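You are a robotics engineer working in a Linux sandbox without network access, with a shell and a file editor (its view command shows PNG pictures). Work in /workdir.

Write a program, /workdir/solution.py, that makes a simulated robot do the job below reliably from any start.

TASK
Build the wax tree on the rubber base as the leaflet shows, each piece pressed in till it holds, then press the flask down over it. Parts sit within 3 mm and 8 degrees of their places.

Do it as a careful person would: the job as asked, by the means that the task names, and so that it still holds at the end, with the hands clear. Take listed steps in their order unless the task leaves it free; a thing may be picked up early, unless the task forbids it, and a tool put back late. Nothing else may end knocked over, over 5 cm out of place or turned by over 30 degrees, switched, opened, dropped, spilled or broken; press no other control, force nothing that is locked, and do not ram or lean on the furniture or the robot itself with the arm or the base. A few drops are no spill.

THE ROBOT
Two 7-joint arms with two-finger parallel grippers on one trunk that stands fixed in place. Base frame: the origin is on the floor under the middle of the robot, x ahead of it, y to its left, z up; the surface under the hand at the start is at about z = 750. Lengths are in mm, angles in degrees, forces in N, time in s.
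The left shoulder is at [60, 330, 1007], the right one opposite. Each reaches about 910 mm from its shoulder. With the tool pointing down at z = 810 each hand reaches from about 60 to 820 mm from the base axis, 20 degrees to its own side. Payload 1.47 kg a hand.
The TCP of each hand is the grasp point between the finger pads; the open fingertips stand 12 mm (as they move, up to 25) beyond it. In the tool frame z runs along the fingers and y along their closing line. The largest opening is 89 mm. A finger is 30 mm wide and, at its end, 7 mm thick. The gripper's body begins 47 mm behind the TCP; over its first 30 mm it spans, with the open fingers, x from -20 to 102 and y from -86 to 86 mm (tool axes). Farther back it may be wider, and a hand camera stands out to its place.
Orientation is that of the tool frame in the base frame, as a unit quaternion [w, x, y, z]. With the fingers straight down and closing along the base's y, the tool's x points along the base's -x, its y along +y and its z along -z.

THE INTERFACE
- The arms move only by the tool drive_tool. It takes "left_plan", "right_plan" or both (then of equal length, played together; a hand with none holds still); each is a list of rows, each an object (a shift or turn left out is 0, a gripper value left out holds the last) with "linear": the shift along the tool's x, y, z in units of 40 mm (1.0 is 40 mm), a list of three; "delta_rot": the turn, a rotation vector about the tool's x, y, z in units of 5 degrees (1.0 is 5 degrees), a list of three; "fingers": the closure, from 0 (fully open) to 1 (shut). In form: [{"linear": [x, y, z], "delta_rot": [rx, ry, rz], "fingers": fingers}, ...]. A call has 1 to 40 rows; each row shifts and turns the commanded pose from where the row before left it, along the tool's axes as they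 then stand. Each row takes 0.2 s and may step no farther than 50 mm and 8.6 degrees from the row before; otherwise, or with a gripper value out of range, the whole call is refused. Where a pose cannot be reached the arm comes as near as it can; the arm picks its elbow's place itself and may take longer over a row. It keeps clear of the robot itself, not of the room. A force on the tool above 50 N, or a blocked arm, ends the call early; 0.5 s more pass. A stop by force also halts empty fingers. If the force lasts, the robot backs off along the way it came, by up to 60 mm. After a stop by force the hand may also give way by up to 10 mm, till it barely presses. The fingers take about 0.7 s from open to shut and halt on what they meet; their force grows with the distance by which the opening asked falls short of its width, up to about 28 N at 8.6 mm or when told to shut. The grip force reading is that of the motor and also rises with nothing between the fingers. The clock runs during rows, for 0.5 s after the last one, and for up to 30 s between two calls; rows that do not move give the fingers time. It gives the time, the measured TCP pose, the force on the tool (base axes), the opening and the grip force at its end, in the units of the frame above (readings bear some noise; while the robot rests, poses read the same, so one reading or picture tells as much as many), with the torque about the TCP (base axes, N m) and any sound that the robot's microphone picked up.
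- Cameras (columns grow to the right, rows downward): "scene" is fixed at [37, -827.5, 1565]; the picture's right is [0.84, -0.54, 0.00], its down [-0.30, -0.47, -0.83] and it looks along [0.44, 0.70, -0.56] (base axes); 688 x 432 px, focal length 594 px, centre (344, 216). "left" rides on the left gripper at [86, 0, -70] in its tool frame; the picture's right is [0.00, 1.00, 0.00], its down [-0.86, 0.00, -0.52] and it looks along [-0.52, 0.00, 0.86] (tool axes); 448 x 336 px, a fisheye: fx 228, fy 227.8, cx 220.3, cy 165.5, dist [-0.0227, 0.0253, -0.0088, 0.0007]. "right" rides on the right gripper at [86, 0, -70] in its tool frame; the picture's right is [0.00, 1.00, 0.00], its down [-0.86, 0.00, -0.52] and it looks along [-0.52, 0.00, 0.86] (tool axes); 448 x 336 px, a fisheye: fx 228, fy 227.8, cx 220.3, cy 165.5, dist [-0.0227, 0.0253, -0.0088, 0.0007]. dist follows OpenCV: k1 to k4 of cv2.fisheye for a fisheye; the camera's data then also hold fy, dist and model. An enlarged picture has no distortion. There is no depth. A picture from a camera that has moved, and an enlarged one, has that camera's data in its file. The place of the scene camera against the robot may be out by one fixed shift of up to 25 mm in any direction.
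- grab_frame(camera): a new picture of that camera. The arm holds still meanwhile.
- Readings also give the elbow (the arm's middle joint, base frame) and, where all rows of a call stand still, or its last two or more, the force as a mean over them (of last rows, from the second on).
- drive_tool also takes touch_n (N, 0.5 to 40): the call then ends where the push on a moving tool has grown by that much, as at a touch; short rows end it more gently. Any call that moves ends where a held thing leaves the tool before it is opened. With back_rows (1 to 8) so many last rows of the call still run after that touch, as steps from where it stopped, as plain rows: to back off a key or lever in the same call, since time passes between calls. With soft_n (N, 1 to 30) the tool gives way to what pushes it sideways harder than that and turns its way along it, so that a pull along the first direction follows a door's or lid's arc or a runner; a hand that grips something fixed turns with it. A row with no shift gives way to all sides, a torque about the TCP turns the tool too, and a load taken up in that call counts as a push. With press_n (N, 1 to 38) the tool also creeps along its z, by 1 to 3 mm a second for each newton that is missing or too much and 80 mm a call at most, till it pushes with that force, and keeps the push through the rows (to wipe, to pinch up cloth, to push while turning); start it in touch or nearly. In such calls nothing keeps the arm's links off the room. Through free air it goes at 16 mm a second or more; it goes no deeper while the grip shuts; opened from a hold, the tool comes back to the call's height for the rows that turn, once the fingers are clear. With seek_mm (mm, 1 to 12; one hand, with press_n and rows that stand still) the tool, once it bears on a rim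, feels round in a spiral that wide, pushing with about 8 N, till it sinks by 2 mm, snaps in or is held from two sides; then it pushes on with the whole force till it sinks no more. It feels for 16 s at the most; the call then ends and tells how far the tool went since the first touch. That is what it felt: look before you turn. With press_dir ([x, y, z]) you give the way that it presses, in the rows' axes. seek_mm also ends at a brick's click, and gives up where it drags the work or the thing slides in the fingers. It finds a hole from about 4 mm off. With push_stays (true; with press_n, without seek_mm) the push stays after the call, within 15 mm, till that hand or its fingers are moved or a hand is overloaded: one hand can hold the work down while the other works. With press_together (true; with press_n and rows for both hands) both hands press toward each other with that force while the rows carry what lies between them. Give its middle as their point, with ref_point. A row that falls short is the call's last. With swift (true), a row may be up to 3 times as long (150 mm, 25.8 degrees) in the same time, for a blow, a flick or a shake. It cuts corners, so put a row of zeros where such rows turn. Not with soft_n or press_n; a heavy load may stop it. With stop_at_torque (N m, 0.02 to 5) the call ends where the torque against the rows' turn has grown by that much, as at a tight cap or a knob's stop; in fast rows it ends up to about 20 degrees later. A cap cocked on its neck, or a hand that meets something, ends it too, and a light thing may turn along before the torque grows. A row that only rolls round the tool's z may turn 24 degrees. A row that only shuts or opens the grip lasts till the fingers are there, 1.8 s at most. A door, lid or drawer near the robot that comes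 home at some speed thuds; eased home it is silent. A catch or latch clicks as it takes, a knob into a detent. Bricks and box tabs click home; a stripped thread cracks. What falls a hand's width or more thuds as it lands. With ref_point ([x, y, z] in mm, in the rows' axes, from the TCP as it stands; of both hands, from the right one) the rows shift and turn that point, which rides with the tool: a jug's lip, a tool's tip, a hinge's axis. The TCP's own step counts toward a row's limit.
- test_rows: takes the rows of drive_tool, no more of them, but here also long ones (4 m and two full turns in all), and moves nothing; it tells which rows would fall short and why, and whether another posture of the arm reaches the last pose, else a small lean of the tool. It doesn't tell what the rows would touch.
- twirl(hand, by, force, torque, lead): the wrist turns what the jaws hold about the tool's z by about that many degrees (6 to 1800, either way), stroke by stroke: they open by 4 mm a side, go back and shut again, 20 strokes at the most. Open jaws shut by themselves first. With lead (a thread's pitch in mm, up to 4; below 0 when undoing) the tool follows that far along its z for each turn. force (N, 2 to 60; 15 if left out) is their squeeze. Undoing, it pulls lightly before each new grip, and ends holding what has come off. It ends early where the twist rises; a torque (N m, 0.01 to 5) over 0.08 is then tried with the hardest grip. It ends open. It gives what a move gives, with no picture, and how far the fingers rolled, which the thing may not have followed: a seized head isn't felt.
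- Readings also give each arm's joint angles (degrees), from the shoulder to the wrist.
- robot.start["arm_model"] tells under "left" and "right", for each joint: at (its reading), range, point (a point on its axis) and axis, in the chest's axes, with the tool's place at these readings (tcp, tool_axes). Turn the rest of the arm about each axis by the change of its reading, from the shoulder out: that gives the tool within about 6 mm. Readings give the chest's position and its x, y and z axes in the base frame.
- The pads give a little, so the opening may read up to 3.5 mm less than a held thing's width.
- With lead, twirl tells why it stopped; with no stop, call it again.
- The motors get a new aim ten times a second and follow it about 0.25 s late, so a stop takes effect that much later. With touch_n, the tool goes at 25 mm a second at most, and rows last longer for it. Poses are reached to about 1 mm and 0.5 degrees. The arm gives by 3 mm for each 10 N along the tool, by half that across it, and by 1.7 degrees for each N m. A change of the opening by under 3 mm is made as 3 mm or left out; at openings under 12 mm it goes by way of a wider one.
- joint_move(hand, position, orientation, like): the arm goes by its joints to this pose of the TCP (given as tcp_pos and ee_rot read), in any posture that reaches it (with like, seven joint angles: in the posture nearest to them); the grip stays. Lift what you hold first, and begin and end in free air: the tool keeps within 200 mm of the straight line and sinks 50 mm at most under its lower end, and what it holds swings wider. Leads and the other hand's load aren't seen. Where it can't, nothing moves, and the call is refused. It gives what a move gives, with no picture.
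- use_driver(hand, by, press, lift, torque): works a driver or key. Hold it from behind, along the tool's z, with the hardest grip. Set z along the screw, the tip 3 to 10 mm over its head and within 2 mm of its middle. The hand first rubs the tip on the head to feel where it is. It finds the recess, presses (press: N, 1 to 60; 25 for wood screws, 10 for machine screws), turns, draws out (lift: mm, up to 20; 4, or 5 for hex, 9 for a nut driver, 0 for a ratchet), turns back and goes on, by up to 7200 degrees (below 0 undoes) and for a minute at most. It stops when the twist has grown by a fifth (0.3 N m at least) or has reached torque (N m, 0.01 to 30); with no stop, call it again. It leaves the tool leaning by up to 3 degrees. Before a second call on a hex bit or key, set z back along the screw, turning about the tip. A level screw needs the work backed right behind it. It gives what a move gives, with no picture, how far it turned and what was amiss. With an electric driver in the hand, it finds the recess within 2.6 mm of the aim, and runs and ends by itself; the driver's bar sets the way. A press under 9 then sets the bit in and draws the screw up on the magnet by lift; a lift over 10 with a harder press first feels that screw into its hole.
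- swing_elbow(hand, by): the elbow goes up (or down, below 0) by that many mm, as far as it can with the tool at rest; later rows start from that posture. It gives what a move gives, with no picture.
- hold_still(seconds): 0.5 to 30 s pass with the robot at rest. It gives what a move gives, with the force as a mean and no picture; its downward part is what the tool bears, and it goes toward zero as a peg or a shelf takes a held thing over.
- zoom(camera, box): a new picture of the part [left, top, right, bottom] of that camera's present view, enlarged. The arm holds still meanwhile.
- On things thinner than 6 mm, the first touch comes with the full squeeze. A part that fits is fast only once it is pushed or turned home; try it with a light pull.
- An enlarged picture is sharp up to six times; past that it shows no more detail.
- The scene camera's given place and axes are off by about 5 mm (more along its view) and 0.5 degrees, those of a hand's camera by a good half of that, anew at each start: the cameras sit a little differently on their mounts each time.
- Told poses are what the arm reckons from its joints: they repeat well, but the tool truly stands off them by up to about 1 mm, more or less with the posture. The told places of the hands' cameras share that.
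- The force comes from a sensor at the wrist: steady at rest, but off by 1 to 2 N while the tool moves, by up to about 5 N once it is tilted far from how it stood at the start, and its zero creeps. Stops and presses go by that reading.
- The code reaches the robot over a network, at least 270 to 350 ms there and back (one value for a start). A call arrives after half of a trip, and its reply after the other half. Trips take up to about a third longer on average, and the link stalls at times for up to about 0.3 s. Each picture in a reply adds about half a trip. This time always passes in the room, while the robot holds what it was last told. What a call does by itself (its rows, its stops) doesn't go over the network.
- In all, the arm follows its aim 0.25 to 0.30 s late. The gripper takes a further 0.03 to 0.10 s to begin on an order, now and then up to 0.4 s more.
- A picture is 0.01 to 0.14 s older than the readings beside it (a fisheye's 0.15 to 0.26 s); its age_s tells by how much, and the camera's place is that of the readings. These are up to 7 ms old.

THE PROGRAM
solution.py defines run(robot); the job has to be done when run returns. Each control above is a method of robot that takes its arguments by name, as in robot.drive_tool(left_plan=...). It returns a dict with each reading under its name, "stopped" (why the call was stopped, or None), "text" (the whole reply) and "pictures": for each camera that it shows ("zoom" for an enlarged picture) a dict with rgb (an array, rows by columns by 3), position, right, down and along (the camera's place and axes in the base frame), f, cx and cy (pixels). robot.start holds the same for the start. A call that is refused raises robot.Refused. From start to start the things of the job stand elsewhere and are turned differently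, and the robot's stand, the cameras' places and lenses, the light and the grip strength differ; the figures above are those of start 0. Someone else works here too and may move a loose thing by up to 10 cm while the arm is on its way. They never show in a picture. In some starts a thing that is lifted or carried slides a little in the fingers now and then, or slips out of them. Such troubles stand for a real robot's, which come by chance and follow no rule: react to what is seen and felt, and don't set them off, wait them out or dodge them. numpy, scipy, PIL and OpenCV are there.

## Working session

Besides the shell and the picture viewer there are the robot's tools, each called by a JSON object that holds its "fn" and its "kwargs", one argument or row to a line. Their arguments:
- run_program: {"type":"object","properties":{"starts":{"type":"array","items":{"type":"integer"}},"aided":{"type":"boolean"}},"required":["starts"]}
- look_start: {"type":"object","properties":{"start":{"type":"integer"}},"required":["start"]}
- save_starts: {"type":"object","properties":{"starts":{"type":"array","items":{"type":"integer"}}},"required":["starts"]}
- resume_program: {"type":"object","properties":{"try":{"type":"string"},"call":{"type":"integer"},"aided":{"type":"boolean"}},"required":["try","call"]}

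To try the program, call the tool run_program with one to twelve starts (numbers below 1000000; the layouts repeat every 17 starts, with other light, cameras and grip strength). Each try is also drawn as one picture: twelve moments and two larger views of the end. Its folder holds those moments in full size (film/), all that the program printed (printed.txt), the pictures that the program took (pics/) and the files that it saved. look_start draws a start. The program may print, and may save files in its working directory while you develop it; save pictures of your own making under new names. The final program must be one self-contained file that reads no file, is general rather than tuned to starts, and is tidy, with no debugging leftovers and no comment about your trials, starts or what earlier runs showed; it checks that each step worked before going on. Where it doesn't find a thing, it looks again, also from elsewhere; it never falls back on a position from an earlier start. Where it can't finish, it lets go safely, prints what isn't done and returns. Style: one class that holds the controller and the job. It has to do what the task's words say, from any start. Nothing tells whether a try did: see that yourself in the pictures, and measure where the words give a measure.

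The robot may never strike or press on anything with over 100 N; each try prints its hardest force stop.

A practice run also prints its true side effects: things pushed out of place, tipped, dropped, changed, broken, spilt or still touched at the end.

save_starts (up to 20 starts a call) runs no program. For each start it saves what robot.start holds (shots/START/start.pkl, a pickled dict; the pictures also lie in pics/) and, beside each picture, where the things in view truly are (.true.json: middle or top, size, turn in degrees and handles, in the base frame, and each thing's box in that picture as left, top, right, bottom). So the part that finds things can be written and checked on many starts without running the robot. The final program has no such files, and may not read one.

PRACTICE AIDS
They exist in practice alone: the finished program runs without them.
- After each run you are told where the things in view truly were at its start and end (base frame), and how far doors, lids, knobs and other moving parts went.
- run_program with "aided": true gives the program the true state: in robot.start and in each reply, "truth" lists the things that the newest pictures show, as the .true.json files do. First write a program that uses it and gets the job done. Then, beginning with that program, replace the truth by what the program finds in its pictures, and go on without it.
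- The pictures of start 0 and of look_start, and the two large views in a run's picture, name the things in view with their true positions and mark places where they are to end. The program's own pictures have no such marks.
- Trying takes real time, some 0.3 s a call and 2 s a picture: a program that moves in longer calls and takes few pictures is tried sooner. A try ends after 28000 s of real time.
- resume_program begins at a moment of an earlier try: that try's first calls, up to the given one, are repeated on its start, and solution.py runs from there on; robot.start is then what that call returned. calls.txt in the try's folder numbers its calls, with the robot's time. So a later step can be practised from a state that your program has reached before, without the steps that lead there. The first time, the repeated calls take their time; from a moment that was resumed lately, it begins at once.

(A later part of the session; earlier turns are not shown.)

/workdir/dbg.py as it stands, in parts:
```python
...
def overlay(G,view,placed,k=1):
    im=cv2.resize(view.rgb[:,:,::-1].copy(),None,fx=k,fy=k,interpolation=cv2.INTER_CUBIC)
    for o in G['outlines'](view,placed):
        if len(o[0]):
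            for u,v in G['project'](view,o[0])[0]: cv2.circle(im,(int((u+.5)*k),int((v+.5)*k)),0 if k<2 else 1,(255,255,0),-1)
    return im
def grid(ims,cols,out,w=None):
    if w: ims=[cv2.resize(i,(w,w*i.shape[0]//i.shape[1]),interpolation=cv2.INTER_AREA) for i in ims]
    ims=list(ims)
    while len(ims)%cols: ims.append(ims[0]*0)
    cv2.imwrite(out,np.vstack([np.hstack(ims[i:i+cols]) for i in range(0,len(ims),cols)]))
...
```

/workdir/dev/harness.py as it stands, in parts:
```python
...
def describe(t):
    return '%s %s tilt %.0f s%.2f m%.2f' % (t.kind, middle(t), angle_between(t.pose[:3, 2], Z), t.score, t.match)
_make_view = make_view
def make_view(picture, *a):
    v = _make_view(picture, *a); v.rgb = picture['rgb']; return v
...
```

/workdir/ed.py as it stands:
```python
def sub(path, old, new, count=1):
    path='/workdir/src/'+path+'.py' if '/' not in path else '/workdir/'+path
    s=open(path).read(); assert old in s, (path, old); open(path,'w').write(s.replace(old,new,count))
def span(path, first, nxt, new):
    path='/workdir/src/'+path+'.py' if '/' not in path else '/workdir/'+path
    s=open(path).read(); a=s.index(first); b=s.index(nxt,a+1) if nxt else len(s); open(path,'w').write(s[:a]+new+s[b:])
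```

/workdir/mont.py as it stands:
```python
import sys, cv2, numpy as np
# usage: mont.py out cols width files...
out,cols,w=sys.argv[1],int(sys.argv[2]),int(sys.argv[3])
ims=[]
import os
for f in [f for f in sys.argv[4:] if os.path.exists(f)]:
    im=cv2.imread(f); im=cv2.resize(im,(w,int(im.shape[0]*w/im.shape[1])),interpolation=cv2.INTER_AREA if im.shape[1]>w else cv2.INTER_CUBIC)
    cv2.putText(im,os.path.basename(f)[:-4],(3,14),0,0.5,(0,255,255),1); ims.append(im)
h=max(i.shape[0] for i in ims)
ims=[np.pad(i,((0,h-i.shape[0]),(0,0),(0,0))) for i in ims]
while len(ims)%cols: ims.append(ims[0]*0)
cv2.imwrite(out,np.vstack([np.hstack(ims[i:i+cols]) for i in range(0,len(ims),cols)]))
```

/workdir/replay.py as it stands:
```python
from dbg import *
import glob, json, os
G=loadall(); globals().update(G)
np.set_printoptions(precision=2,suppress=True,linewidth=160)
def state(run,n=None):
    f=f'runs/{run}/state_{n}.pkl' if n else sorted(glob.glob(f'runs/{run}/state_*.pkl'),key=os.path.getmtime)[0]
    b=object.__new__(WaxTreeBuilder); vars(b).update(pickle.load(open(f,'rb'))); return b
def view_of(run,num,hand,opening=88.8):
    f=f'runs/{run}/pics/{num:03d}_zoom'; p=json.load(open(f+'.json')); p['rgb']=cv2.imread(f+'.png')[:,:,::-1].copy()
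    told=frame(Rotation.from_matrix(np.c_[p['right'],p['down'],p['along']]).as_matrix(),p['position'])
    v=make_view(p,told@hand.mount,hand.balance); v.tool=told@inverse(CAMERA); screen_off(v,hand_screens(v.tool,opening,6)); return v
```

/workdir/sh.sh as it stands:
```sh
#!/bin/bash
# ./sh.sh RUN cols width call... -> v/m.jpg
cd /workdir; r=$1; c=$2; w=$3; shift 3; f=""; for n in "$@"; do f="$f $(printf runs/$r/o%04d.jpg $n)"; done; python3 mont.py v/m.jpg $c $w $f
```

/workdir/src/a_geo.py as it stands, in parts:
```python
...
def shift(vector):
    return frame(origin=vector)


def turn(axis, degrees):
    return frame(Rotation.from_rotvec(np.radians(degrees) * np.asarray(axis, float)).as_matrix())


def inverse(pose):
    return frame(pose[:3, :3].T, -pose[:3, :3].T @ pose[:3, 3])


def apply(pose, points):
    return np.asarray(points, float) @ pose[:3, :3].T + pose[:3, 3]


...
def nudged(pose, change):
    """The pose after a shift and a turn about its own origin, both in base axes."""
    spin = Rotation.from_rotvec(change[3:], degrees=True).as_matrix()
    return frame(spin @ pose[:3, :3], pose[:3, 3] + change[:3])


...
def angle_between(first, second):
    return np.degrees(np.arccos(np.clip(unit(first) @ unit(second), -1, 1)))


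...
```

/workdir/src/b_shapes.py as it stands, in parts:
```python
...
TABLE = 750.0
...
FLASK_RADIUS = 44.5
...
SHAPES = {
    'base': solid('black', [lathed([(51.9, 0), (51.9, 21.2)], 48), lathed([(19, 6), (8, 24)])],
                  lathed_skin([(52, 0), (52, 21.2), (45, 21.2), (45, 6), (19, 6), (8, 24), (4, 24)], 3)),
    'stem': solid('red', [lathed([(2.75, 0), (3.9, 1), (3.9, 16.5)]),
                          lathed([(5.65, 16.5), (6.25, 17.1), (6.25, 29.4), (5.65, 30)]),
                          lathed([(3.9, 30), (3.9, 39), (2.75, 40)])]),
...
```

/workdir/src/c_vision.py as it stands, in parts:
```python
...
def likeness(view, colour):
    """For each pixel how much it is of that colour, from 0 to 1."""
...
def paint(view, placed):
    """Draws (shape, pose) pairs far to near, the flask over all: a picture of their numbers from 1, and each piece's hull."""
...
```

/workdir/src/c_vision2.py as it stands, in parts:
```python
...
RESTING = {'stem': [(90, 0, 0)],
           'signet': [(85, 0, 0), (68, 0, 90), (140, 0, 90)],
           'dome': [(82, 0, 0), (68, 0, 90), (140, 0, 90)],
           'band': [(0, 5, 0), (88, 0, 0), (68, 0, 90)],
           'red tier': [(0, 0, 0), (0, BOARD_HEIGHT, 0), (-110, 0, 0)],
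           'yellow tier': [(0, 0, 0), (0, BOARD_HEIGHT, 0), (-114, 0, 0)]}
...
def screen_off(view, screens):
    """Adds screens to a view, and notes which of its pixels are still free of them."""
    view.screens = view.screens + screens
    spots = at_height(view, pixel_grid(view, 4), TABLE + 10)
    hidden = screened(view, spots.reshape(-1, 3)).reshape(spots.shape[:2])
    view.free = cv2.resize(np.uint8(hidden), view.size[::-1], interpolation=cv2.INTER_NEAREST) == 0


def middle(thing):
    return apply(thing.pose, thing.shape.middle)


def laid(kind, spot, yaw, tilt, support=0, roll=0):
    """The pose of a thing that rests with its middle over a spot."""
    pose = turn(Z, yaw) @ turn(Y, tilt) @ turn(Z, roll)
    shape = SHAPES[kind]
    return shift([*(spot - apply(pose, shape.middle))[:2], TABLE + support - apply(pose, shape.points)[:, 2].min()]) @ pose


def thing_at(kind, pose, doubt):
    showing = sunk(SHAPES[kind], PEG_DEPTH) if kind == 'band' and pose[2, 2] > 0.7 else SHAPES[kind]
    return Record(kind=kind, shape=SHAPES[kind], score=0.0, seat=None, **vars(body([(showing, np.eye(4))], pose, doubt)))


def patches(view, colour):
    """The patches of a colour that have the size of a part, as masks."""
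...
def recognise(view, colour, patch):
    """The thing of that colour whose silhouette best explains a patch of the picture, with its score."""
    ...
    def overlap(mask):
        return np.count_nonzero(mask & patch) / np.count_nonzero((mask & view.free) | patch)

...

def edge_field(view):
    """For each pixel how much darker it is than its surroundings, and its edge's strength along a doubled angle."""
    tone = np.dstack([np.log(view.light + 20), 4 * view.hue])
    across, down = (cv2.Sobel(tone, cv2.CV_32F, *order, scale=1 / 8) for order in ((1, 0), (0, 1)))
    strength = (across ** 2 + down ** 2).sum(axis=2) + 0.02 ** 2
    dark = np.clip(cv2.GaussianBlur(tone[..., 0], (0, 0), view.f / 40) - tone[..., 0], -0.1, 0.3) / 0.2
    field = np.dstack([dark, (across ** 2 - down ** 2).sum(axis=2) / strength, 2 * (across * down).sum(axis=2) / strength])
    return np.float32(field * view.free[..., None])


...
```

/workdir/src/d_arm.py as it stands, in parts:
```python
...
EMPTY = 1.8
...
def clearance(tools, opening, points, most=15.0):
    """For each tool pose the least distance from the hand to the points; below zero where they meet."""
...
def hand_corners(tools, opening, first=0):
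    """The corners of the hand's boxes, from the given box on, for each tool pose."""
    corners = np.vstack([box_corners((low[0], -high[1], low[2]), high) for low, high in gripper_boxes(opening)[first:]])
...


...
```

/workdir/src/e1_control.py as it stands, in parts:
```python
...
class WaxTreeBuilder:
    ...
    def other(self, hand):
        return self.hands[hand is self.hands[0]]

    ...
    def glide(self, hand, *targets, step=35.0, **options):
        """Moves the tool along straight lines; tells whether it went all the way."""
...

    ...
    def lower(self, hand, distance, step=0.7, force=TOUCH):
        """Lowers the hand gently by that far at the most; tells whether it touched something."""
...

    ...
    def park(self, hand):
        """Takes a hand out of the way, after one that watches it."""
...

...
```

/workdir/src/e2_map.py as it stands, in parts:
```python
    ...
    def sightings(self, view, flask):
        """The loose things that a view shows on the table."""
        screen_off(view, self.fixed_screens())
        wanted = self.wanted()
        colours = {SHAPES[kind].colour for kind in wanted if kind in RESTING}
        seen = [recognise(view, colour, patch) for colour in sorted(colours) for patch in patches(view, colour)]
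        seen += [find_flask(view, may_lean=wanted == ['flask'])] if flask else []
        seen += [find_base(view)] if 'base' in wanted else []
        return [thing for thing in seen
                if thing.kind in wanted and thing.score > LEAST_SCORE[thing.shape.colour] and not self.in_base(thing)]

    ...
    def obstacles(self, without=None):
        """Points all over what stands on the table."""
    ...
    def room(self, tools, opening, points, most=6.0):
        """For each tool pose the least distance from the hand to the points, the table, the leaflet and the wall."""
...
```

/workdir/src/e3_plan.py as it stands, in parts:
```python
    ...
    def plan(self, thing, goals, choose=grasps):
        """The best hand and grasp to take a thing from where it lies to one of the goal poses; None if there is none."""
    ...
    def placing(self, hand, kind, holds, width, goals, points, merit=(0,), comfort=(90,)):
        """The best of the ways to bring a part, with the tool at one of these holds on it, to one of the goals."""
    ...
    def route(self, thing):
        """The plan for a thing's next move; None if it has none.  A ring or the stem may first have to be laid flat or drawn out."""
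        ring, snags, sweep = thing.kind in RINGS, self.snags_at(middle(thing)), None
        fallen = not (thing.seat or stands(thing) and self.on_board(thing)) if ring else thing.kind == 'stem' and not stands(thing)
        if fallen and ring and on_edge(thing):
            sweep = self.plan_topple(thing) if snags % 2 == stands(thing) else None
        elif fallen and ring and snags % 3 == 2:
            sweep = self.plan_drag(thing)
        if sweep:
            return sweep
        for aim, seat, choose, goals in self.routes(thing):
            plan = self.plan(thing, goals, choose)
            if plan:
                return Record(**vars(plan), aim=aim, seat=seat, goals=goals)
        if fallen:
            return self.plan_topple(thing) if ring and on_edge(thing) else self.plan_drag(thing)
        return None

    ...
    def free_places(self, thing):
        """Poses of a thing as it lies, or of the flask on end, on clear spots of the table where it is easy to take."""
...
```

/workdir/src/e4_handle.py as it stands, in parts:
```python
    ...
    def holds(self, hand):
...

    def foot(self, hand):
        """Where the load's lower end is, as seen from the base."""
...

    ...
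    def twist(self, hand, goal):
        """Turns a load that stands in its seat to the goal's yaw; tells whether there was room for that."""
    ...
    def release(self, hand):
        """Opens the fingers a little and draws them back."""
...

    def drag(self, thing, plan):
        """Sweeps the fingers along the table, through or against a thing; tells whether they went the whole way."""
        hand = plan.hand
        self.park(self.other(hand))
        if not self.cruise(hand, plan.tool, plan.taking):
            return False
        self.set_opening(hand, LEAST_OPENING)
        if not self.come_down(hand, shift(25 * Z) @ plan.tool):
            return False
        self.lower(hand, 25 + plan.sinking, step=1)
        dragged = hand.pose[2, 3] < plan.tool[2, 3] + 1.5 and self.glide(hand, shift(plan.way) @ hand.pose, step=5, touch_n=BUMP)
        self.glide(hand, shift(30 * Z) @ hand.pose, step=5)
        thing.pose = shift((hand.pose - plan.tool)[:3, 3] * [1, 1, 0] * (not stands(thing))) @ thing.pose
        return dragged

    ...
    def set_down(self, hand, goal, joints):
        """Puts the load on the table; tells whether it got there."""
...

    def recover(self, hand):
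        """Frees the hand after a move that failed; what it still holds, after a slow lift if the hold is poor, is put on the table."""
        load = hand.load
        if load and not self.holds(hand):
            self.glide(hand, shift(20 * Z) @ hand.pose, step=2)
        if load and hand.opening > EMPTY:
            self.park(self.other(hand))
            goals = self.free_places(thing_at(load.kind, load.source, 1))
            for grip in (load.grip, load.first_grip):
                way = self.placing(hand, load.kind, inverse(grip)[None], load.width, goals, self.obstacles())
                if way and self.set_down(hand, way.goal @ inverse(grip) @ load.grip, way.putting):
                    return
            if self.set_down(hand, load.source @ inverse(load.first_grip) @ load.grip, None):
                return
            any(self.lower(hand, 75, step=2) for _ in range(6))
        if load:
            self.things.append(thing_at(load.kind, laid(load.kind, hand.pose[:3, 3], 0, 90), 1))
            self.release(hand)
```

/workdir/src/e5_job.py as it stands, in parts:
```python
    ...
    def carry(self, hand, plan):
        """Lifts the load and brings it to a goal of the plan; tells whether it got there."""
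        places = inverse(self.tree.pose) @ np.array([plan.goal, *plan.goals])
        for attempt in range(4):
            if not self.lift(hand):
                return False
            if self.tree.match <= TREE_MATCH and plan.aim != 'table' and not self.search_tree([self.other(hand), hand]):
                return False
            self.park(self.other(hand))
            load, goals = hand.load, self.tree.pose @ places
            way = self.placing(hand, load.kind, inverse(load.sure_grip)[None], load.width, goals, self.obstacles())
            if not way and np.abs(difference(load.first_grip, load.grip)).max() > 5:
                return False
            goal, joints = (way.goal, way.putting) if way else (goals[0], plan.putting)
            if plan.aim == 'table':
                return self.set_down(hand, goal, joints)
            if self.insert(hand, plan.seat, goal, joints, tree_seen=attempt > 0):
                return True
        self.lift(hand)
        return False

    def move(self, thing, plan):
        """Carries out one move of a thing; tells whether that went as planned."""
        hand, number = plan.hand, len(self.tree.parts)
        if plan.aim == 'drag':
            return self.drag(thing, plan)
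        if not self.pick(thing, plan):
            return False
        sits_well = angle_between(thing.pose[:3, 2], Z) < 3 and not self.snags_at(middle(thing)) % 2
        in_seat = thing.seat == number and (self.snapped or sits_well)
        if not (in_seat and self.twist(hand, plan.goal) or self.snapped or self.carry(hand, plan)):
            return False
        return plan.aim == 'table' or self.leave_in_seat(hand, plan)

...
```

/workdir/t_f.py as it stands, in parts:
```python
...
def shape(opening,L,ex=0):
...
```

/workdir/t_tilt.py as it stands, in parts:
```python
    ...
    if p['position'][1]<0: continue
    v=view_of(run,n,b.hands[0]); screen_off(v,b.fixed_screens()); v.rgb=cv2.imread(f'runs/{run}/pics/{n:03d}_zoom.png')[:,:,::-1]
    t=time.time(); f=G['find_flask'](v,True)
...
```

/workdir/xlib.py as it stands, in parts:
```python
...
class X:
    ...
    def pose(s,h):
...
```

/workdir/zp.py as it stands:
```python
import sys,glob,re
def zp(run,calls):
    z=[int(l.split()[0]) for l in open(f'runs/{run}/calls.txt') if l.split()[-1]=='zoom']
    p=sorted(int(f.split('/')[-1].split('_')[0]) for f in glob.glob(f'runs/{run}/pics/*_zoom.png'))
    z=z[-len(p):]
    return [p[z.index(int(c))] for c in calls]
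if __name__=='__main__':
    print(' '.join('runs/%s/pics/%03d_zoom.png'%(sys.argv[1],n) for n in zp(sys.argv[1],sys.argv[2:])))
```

```bash
cd /workdir && ls runs/060_start84/state_5* runs/060_start78/state_6*; awk '$1>=537 && $1<=550' runs/060_start84/log2.txt | cut -c1-170; cat > /tmp/t.py <<'EOF'
from replay import *
import sys
run,n,spot=sys.argv[1],int(sys.argv[2]),np.array(eval(sys.argv[3]))
b=state(run,n)
t=min([t for t in b.things if t.kind=='signet'],key=lambda t:np.linalg.norm(middle(t)[:2]-spot))
print(middle(t),[(x.kind,middle(x)) for x in b.things if x.kind in('flask',)], b.wall,b.front)
p=b.route(t); h=p.hand
grip=inverse(p.grasp.tool)@t.pose
print(p.aim,p.seat,h.name,p.putting)
for d in ([0,0,0,0,0,0],[-.7,0,1,-1.1,-.3,1.1],[-.4,0,.7,0,-1.2,1.3],[0,0,0,0,2,0],[0,0,0,0,-2,0],[0,0,0,2,0,0],[0,0,0,-2,0,0],[0,0,0,0,0,2],[0,0,0,0,0,-2]):
    g=nudged(grip,np.array(d,float))
    tool=shift(-1.2*Z)@p.goal@inverse(g)
    c=hand_corners(tool[None],24,first=3)[0]
    print(d,'room',b.room(tool[None],24,b.obstacles()),'clear',clearance(tool[None],24,b.obstacles()),'table',c[:,2].min()-TABLE-3, 'no points',b.room(tool[None],24,np.zeros((1,3))))
EOF
PYTHONPATH=.:$PYTHONPATH python3 /tmp/t.py 060_start84 $(ls runs/060_start84/state_5* | sed 's/.*_//;s/.pkl//' | awk '$1<=524' | sort -n | tail -1) '(493,81)'; PYTHONPATH=.:$PYTHONPATH python3 /tmp/t.py 060_start78 601 '(742,-129)'; sed -n '/^def clearance/,/^def /p' src/d_arm.py
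```

```text
runs/060_start78/state_601.pkl
runs/060_start78/state_687.pkl
runs/060_start84/state_50.pkl
runs/060_start84/state_516.pkl
537 zoom 
538 drive_tool l [492.4, 77.5, 992.1] o20.4 F[0.1, -0.3, -0.9] M[0.06, 0.02, 0.0] E[ 130  289 1293] J[ 28   5   3 105  -3  69 -65] 
539 joint_move l [451.6, 113.0, 999.2] o20.4 F[-0.3, -0.6, -0.2] M[0.07, -0.04, -0.06] E[ 185  290 1274] J[ 23  16 -14  97  35 100 -90] 
540 joint_move l [517.2, 136.2, 1025.6] o20.4 F[-0.6, -0.4, -0.2] M[-0.04, -0.07, 0.01] E[ 247  289 1234] J[  20   31  -33   96   75  119 -121] 
541 zoom 
542 drive_tool l [641.5, 143.3, 958.5] o20.4 F[-0.5, -0.5, -0.2] M[-0.03, -0.08, -0.01] E[ 342  324 1101] J[   5   62  -23   54   86  121 -110] 
543 drive_tool l [641.7, 143.7, 892.4] o20.4 F[-0.7, -0.4, -0.3] M[-0.05, -0.08, 0.03] E[ 351  323 1064] J[   5   69  -25   51   87  120 -114] 
544 joint_move r [535.2, 67.8, 993.0] o88.5 F[0.2, 0.0, 0.2] M[0.03, 0.04, 0.03] E[ 158 -300 1287] J[  -4   11   46  116  -38   22 -140] 
545 drive_tool r [537.1, 65.8, 966.2] o88.5 F[0.4, -0.1, -0.2] M[0.04, 0.03, 0.03] E[ 172 -299 1281] J[  -2   14   43  117  -44   19 -135] 
546 drive_tool r [535.8, 66.2, 940.6] o88.5 F[0.5, 0.0, -0.1] M[0.03, 0.04, 0.03] E[ 182 -295 1276] J[   0   16   39  118  -51   17 -129] 
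547 zoom 
548 zoom 
549 drive_tool l [641.7, 143.7, 917.4] o20.4 F[-0.5, -0.4, -0.3] M[-0.05, -0.07, 0.0] E[ 349  324 1078] J[   5   66  -24   52   86  121 -113] 
550 zoom 
[493.43  82.02 753.82] [('flask', array([ 693.82, -228.98,  794.5 ]))] 536.0 692.711988839361
seat 9 left [  15.11   63.61  -35.29   72.88   95.88  117.08 -123.75]
[0, 0, 0, 0, 0, 0] room [0.79] clear [0.79] table 51.011075237382556 no points [5.54]
[-0.7, 0, 1, -1.1, -0.3, 1.1] room [1.29] clear [1.29] table 51.56844739318319 no points [6.]
[-0.4, 0, 0.7, 0, -1.2, 1.3] room [1.5] clear [1.5] table 49.28492883351532 no points [5.09]
[0, 0, 0, 0, 2, 0] room [0.66] clear [0.66] table 54.329756042262716 no points [6.]
[0, 0, 0, 0, -2, 0] room [0.92] clear [0.92] table 47.73224788654875 no points [3.8]
[0, 0, 0, 2, 0, 0] room [-4.91] clear [1.46] table 50.24466936257761 no points [-4.91]
[0, 0, 0, -2, 0, 0] room [0.25] clear [0.25] table 51.76716874112253 no points [6.]
[0, 0, 0, 0, 0, 2] room [0.84] clear [0.84] table 50.669601300097725 no points [6.]
[0, 0, 0, 0, 0, -2] room [0.65] clear [0.65] table 51.41337628935116 no points [4.61]
[ 742.67 -128.58  753.63] [('flask', array([ 635.74, -247.61,  794.5 ]))] 536.0 851.5612871327771
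seat 14 right [  21.02   56.47   -7.57   73.85  107.35   70.91 -130.35]
[0, 0, 0, 0, 0, 0] room [6.] clear [6.01] table 79.26668520771898 no points [6.]
[-0.7, 0, 1, -1.1, -0.3, 1.1] room [6.] clear [6.23] table 79.14160791759218 no points [6.]
[-0.4, 0, 0.7, 0, -1.2, 1.3] room [6.] clear [6.08] table 77.20224095777223 no points [6.]
[0, 0, 0, 0, 2, 0] room [5.99] clear [5.99] table 82.54709141111596 no points [6.]
[0, 0, 0, 0, -2, 0] room [6.] clear [6.02] table 76.03599587248073 no points [6.]
[0, 0, 0, 2, 0, 0] room [5.98] clear [5.98] table 79.18168892571362 no points [6.]
[0, 0, 0, -2, 0, 0] room [6.] clear [6.04] table 79.17588984703127 no points [6.]
[0, 0, 0, 0, 0, 2] room [5.88] clear [5.88] table 78.39829574754333 no points [6.]
[0, 0, 0, 0, 0, -2] room [5.96] clear [5.96] table 78.39345973593731 no points [6.]
def clearance(tools, opening, points, most=15.0):
    """For each tool pose the least distance from the hand to the points; below zero where they meet."""
    boxes = gripper_boxes(opening)
    middles, halves = np.float32(boxes.mean(axis=1)), np.float32(boxes[:, 1] - boxes[:, 0]) / 2
    points = np.float32(points)
    least = np.full(len(tools), most)
    for index, tool in enumerate(np.float32(tools)):
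        local = (points - tool[:3, 3]) @ tool[:3, :3]
        local[:, 1] = np.abs(local[:, 1])
        near = (local[:, 2] < 25 + most) & (local[:, 1] < opening / 2 + 60 + most) & (np.abs(local[:, 0] - 25) < 91 + most)
        if near.any():
            beyond = np.abs(local[near, None] - middles) - halves
            distance = np.linalg.norm(np.maximum(beyond, 0), axis=2) + np.minimum(beyond.max(axis=2), 0)
            least[index] = min(most, distance.min())
    return least


def hand_corners(tools, opening, first=0):
```

```bash
cd /workdir && awk '$1>=620 && $1<=632' runs/060_start78/log2.txt | cut -c1-170; ./sh.sh 060_start78 3 560 629 630 644; cat > /tmp/t.py <<'EOF'
from replay import *
from zp import zp
run='060_start78'
b=state(run,601); h=b.hands[1]
v=view_of(run,zp(run,[629])[0],h,20.1); tool=v.tool
print(tool)
pts=b.obstacles()
for dz in (0,-10,-20,-24,-26):
    T=shift(dz*Z)@tool
    print(dz,b.room(T[None],24.1,pts),clearance(T[None],24.1,pts),b.room(T[None],24.1,np.zeros((1,3))))
for t in b.things: print(t.kind,middle(t),clearance((shift(-24*Z)@tool)[None],24.1,apply(t.pose,t.shape.skin)))
print(b.leaflet)
EOF
PYTHONPATH=.:$PYTHONPATH python3 /tmp/t.py
```

```text
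620 zoom 
621 drive_tool r [596.6, -172.7, 990.7] o20.1 F[-0.1, -0.2, 0.2] M[0.02, -0.01, 0.0] E[ 189 -293 1272] J[15 16  1 91  0 71  9] 
622 joint_move r [645.5, 24.9, 1024.3] o20.1 F[-0.3, 0.3, -0.3] M[0.03, 0.0, -0.07] E[ 242 -287 1238] J[  12   28    2   98   99   68 -128] 
623 zoom 
624 drive_tool r [731.6, 43.4, 957.9] o20.1 F[-0.4, 0.6, -0.1] M[-0.01, -0.01, -0.07] E[ 316 -270 1145] J[  12   52    2   71   96   67 -123] 
625 drive_tool r [733.1, 42.4, 890.6] o20.1 F[-0.7, 0.4, 0.2] M[-0.05, 0.0, -0.11] E[ 332 -269 1111] J[  11   59    3   68   97   67 -128] 
626 joint_move l [646.2, 162.8, 994.2] o13.5 F[-0.8, 1.6, -1.4] M[-0.31, -0.15, 0.03] E[ 200  313 1269] J[  5  18   2  94  27  59 100] 
627 drive_tool l [710.9, 156.2, 959.2] o13.5 F[-0.9, 2.0, -1.5] M[-0.37, -0.17, 0.03] E[ 262  306 1223] J[  5  33   2  78  26  60 101] 
628 drive_tool l [710.8, 156.2, 959.1] o88.8 F[-0.8, 2.1, -1.5] M[-0.39, -0.15, 0.02] E[ 262  306 1223] J[  5  33   2  78  26  60 101] 
629 zoom 
630 zoom 
631 drive_tool r [733.0, 42.2, 915.4] o20.1 F[-0.6, 0.4, 0.2] M[-0.04, 0.0, -0.12] E[ 326 -271 1124] J[  11   56    3   69   97   67 -127] 
632 zoom 
[[  0.02   0.99   0.15 732.37]
 [  0.09  -0.15   0.99  42.32]
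 [  1.    -0.    -0.09 890.66]
 [  0.     0.     0.     1.  ]]
0 [6.] [10.89] [6.]
-10 [6.] [9.97] [6.]
-20 [0.86] [0.86] [6.]
-24 [-2.94] [-2.94] [6.]
-26 [-4.93] [-4.93] [6.]
signet [596.15 187.47 753.82] [15.]
signet [ 742.67 -128.58  753.63] [15.]
dome [830.89  74.22 754.19] [15.]
signet [ 803.96 -292.55  753.68] [15.]
flask [ 635.74 -247.61  794.5 ] [-2.94]
[[  1.    -0.07   0.   916.21]
 [  0.07   1.     0.    28.98]
 [  0.     0.     1.   750.  ]
 [  0.     0.     0.     1.  ]]
```

View /workdir/v/m.jpg

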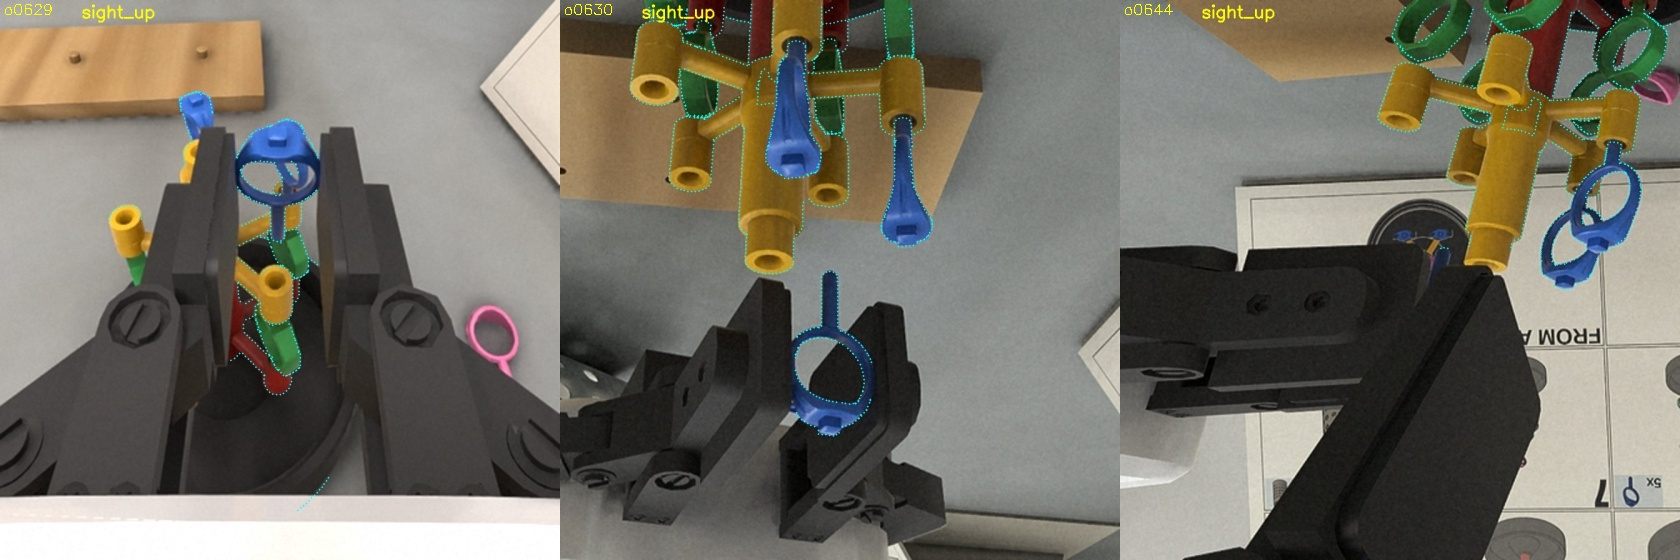

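```bash
cd /workdir && cat > /tmp/e.py <<'EOF'
from ed import *
sub('e3_plan','''                return Record(**vars(plan), aim=aim, seat=seat, goals=goals)
''','''                return Record(**vars(plan), aim=aim, seat=seat, places=inverse(self.tree.pose) @ np.array([plan.goal, *goals]))
''')
sub('e5_job','''        places = inverse(self.tree.pose) @ np.array([plan.goal, *plan.goals])
''','')
sub('e5_job','self.tree.pose @ places','self.tree.pose @ plan.places')
sub('e5_job','self.twist(hand, plan.goal)','self.twist(hand, self.tree.pose @ plan.places[0])')
sub('e4_handle','''        """Sweeps the fingers along the table, through or against a thing; tells whether they went the whole way."""
''','''        """Sweeps the fingers along the table, through or against a thing; tells whether they went the whole way.

        The spot counts as a snag even then, so that a sweep that has moved nothing isn't simply repeated.
        """
''')
sub('e4_handle','''        thing.pose = shift((hand.pose - plan.tool)''','''        self.snags += [middle(thing)] * dragged
        thing.pose = shift((hand.pose - plan.tool)''')
span('e4_handle','    def recover(self, hand):',None,'''    def put_aside(self, hand):
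        """Puts the load on a clear spot of the table, or else back where it came from; tells whether it could."""
        load = hand.load
        self.park(self.other(hand))
        goals = self.free_places(thing_at(load.kind, load.source, 1))
        for grip in (load.grip, load.first_grip):
            way = self.placing(hand, load.kind, inverse(grip)[None], load.width, goals, self.obstacles())
            if way and self.set_down(hand, way.goal @ inverse(grip) @ load.grip, way.putting):
                return True
        return self.set_down(hand, load.source @ inverse(load.first_grip) @ load.grip, None)

    def recover(self, hand):
        """Frees the hand after a move that failed.  A load that is poorly held is eased up, and carried only to get it off the tree."""
        load, firm = hand.load, self.holds(hand)
        if not load:
            return
        if not firm:
            self.glide(hand, shift(20 * Z) @ hand.pose, step=2)
        if hand.opening > EMPTY:
            if (firm or np.hypot(*self.foot(hand)[:2]) < FLASK_RADIUS + 20) and self.put_aside(hand):
                return
            any(self.lower(hand, 30) for _ in range(15))
        self.things.append(thing_at(load.kind, laid(load.kind, hand.pose[:3, 3], 0, 90), 1))
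        self.release(hand)
''')
sub('c_vision2','''def edge_field(view):''','''def recognise_all(view, colour, patch):
    """The things that a patch of the picture shows: one, or two that touch each other if they explain it much better."""
    def unexplained(thing):
        return patch & (cv2.dilate(paint(view, [(thing.shape, thing.pose)])[0], np.ones((3, 3))) == 0)

    single = recognise(view, colour, patch)
    if single.score > 0.6 or unexplained(single).sum() < 0.25 * patch.sum():
        return [single]
    points, pair = np.argwhere(patch) - np.argwhere(patch).mean(axis=0), []
    for way in np.linalg.eigh(np.cov(points.T))[1].T:
        for side in (1, -1):
            half = patch.copy()
            half[patch] = side * points @ way > 0
            pair.append(recognise(view, colour, half))
    pair = [max(pair, key=lambda thing: thing.score)]
    for _ in range(2):
        pair = [pair[-1], recognise(view, colour, unexplained(pair[-1]))]
    return pair if min(thing.score for thing in pair) > single.score + 0.1 else [single]


def edge_field(view):''')
sub('e2_map','''        seen = [recognise(view, colour, patch) for colour in sorted(colours) for patch in patches(view, colour)]
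''','''        seen = [thing for colour in sorted(colours) for patch in patches(view, colour) for thing in recognise_all(view, colour, patch)]
''')
EOF
PYTHONPATH=.:$PYTHONPATH python3 /tmp/e.py; grep -n "plan.goal\b\|plan.goals" src/*.py dev/*.py t_plan.py t_rand.py; sed -n 1,94p src/c_vision.py
cat > t_pair.py <<'EOF'
from replay import *
from zp import zp
import time
run='060_start79'
b=state(run,798); h=b.hands[0]; ims=[]
for c in (804,805,821,837,838,854):
    n=zp(run,[c])[0]; v=view_of(run,n,h); v.rgb=cv2.imread(f'runs/{run}/pics/{n:03d}_zoom.png')[:,:,::-1]
    t=time.time(); S=[x for p in patches(v,'blue') for x in recognise_all(v,'blue',p)]
    print(c,['%s tilt %.0f s%.2f m%.2f'%(middle(x),angle_between(x.pose[:3,2],Z),x.score,x.match) for x in S],'%.1fs'%(time.time()-t))
    ims.append(overlay(G,v,[(x.shape,x.pose) for x in S],2))
grid(ims,3,'v/m.jpg',600)
EOF
python3 t_pair.py
```

```text
src/e3_plan.py:143:                return Record(**vars(plan), aim=aim, seat=seat, places=inverse(self.tree.pose) @ np.array([plan.goal, *goals]))
# ---------------------------------------------------------------- pictures

# Shares of red and blue in a colour, once the table is balanced to grey.
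HUES = {'grey': (0.333, 0.333), 'wood': (0.415, 0.24), 'yellow': (0.50, 0.125), 'red': (0.58, 0.20),
        'green': (0.25, 0.26), 'blue': (0.20, 0.51), 'pink': (0.44, 0.32)}
# For edges, where sheen makes a colour pale: its angle about grey, the half width of that, and the least strength.
TINTS = {'red': (-20, 19, 0.06), 'pink': (-7, 22, 0.05), 'yellow': (-53, 14, 0.18), 'green': (-139, 45, 0.045), 'blue': (127, 45, 0.07)}
COLOURS = [None, 'black', *HUES]


def make_view(picture, pose, balance):
    """An enlarged picture with its true camera pose, as hue and brightness."""
    rgb = cv2.GaussianBlur(picture['rgb'].astype(np.float32), (0, 0), 0.8) * np.float32(balance)
    total = rgb.sum(axis=2) + 24
    return Record(pose=pose, f=picture['f'], centre=np.array([picture['cx'], picture['cy']]) - 0.5,
                  hue=(rgb[..., ::2] + 8) / total[..., None], light=rgb.mean(axis=2),
                  size=rgb.shape[:2], screens=[], doubt=0.0, likeness={})


def likeness(view, colour):
    """For each pixel how much it is of that colour, from 0 to 1."""
    if colour not in view.likeness:
        if colour == 'black':
            share = 0.5 + 4 * (0.5 - view.light / np.percentile(view.light, 85))
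            share = np.minimum(share, 2 * likeness(view, 'grey') + 0.2)
        else:
            own, share = np.float32(HUES[colour]), 1
            for other in (np.float32(hue) for name, hue in HUES.items() if name != colour):
                way = (own - other) / np.sum((own - other) ** 2)
                share = np.minimum(share, 2 * (view.hue @ way - other @ way) - 0.5)
        view.likeness[colour] = np.clip(share, 0, 1).astype(np.float32)
    return view.likeness[colour]


def tinted(view, colour, places):
    """How much the picture has a tint of that colour at these places; it falls by about 1 across a clear edge."""
    if colour == 'black':
        return -1.2 * np.log(sample(view.light, places) + 10)
    angle, width, least = TINTS[colour]
    tint = (sample(view.hue, places) - 1 / 3) @ np.array([1, 1j]) * np.exp(-1j * np.radians(angle))
    return np.clip(0.5 + np.minimum((tint.real - least) / 0.05, (width - np.abs(np.angle(tint, deg=True))) / 10), 0, 1)


def project(view, points):
    """Pixel places and depths of points."""
    local = (points - view.pose[:3, 3]) @ view.pose[:3, :3]
    depth = np.maximum(local[..., 2], 1)
    return view.f * local[..., :2] / depth[..., None] + view.centre, depth


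def sight(view, pixels):
    """Directions in which pixels are seen."""
    flat = (np.asarray(pixels, float) - view.centre) / view.f
    return np.concatenate([flat, np.ones_like(flat[..., :1])], axis=-1) @ view.pose[:3, :3].T


def at_height(view, pixels, height):
    """Where the lines of sight through pixels meet a level plane."""
    ray = sight(view, pixels)
    return view.pose[:3, 3] + ray * (height - view.pose[2, 3]) / np.minimum(ray[..., 2:], -1e-3)


def sample(image, pixels, nearest=False):
    places = np.float32(pixels).reshape(len(pixels), -1, 2)
    values = cv2.remap(image, places, None, cv2.INTER_NEAREST if nearest else cv2.INTER_LINEAR,
                       borderMode=cv2.BORDER_REPLICATE)
    return values.reshape(pixels.shape[:-1] + image.shape[2:])


def in_picture(view, pixels, margin=0):
    return np.all((pixels >= margin) & (pixels < np.array(view.size[::-1]) - 1 - margin), axis=-1)


def screened(view, points):
    """Which points are hidden by one of the view's screens: boxes such as the fingers."""
    hidden = np.zeros(len(points), bool)
    for pose, low, high in view.screens:
        eye = apply(inverse(pose), view.pose[:3, 3])
        ray = apply(inverse(pose), points) - eye + 1e-9
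        ends = np.stack([(low - eye) / ray, (high - eye) / ray])
        enter, leave = ends.min(axis=0).max(axis=1), ends.max(axis=0).min(axis=1)
        hidden |= (enter < leave) & (enter < 1) & (leave > 0)
    return hidden


def paint(view, placed):
    """Draws (shape, pose) pairs far to near, the flask over all: a picture of their numbers from 1, and each piece's hull."""
    hulls = []
    for number, (shape, pose) in enumerate(placed):
        pixels, depth = project(view, apply(pose, shape.points))
        pixels = np.float32(np.clip(pixels, -5000, 5000))
        for piece in shape.pieces:
            corners = piece[cv2.convexHull(pixels[piece], returnPoints=False)[:, 0]]
            hulls.append((depth[piece].mean() * (shape.colour != 'grey'), number, corners, pixels[corners]))
804 ['[ 375.81 -125.96  754.02] tilt 84 s0.75 m0.97', '[364.5  -93.72 754.02] tilt 83 s0.80 m0.97'] 1.3s
805 ['[365.05 -95.18 753.8 ] tilt 85 s0.53 m0.80', '[ 376.22 -126.81  753.77] tilt 85 s0.54 m0.87'] 1.5s
821 ['[ 375.38 -125.86  754.01] tilt 84 s0.80 m0.97', '[364.09 -93.66 753.91] tilt 84 s0.81 m0.96'] 1.4s
837 ['[ 375.41 -125.78  754.18] tilt 83 s0.75 m0.98', '[364.15 -93.61 754.01] tilt 84 s0.79 m0.97'] 1.3s
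838 ['[ 375.   -126.14  753.77] tilt 85 s0.51 m0.82', '[363.53 -94.4  753.82] tilt 85 s0.54 m0.84'] 1.2s
854 ['[ 375.75 -125.92  753.99] tilt 84 s0.78 m0.96', '[364.47 -93.76 753.97] tilt 84 s0.81 m0.96'] 1.2s
```

```bash
cd /workdir && cat > /tmp/e.py <<'EOF'
from ed import *
sub('c_vision2','np.count_nonzero(mask & patch) / np.count_nonzero((mask & view.free) | patch)','np.count_nonzero(mask & patch) / max(np.count_nonzero((mask & view.free) | patch), 1)')
EOF
PYTHONPATH=.:$PYTHONPATH python3 /tmp/e.py
cat > t_pair2.py <<'EOF'
from replay import *
from zp import zp
import time
run='060_start79'
b=state(run,798); h=b.hands[0]; ims=[]
n=zp(run,[821])[0]; f=f'runs/{run}/pics/{n:03d}_zoom'; p=json.load(open(f+'.json')); im=cv2.imread(f+'.png')[:,:,::-1].copy()
v0=view_of(run,n,h); m=np.uint8(likeness(v0,'blue')>0.1); blue=np.median(im[likeness(v0,'blue')>0.9],axis=0)
bg=cv2.inpaint(im,cv2.dilate(m,np.ones((15,15))),5,cv2.INPAINT_TELEA)
rs=np.random.default_rng(int(__import__('sys').argv[1])); ok=0; N=20
keep=[t for t in b.things if t.kind!='signet']
for k in range(N):
    ways=[RESTING['signet'][0 if rs.random()<0.8 else 1] for _ in range(2)]
    A=laid('signet',np.array([385,-110,0.]),rs.uniform(0,360),*ways[0]); yaw=rs.uniform(0,360); d=apply(turn(Z,rs.uniform(0,360)),X)
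    tree=cKDTree(apply(A,SHAPES['signet'].points)[:,:2]); gap=rs.uniform(0.5,3)
    for r in np.arange(45,0,-.5):
        B=laid('signet',np.array([385,-110,0.])+r*d,yaw,*ways[1])
        if cKDTree(apply(A,SHAPES['signet'].skin)[:,:2]).query(apply(B,SHAPES['signet'].skin)[:,:2])[0].min()<gap: break
    mask=cv2.GaussianBlur(np.float32(paint(v0,[(SHAPES['signet'],A),(SHAPES['signet'],B)])[0]>0),(0,0),1.0)[...,None]
    p['rgb']=np.uint8(np.clip(bg*(1-mask)+blue*mask+rs.normal(0,2,bg.shape),0,255))
    v=make_view(p,v0.pose,h.balance); screen_off(v,v0.screens); v.rgb=p['rgb']
    t=time.time(); S=[x for q in patches(v,'blue') for x in recognise_all(v,'blue',q)]
    good=len(S)==2 and all(min(np.linalg.norm(apply(x.pose,X*0+z*Z)-apply(P,z*Z)) for x in S)<3 for P in (A,B) for z in (0,30)); ok+=good
    b.things=keep+S
    plans=[b.route(x) for x in S] if k<8 else []
    print(k,good,len(patches(v,'blue')),['s%.2f'%x.score for x in S],[pl and (pl.aim,getattr(pl,'choose',print).__name__) for pl in plans],'%.1fs'%(time.time()-t),flush=True)
    ims.append(overlay(G,v,[(x.shape,x.pose) for x in S],1)[40:300,150:410])
print(ok,N)
grid(ims,5,'v/m.jpg',300)
EOF
python3 t_pair2.py 0
```

```text
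0 True 1 ['s0.79', 's0.80'] [('table', 'rough_grasps'), ('table', 'corner_grasps')] 12.4s
1 True 1 ['s0.80', 's0.80'] [('seat', 'grasps'), ('seat', 'grasps')] 9.3s
2 True 1 ['s0.80', 's0.82'] [('seat', 'grasps'), ('table', 'rough_grasps')] 9.8s
3 True 1 ['s0.78', 's0.77'] [('table', 'rough_grasps'), ('seat', 'grasps')] 9.4s
4 True 1 ['s0.80', 's0.79'] [('table', 'grasps'), ('seat', 'grasps')] 11.2s
5 True 1 ['s0.80', 's0.80'] [('table', 'grasps'), ('seat', 'grasps')] 9.8s
6 True 1 ['s0.79', 's0.80'] [('seat', 'grasps'), ('seat', 'grasps')] 4.5s
7 True 1 ['s0.81', 's0.78'] [('drag', 'print'), ('seat', 'grasps')] 5.0s
8 False 1 ['s0.13'] [] 1.4s
9 True 1 ['s0.78', 's0.79'] [] 1.4s
10 True 1 ['s0.88', 's0.89'] [] 1.9s
11 True 1 ['s0.78', 's0.79'] [] 1.4s
12 True 1 ['s0.77', 's0.77'] [] 1.5s
13 True 1 ['s0.78', 's0.83'] [] 1.9s
14 True 1 ['s0.78', 's0.77'] [] 1.5s
15 True 1 ['s0.80', 's0.79'] [] 1.3s
16 True 1 ['s0.79', 's0.80'] [] 1.8s
17 True 1 ['s0.77', 's0.78'] [] 1.5s
18 True 1 ['s0.80', 's0.81'] [] 1.6s
19 True 1 ['s0.80', 's0.88'] [] 1.6s
19 20
```

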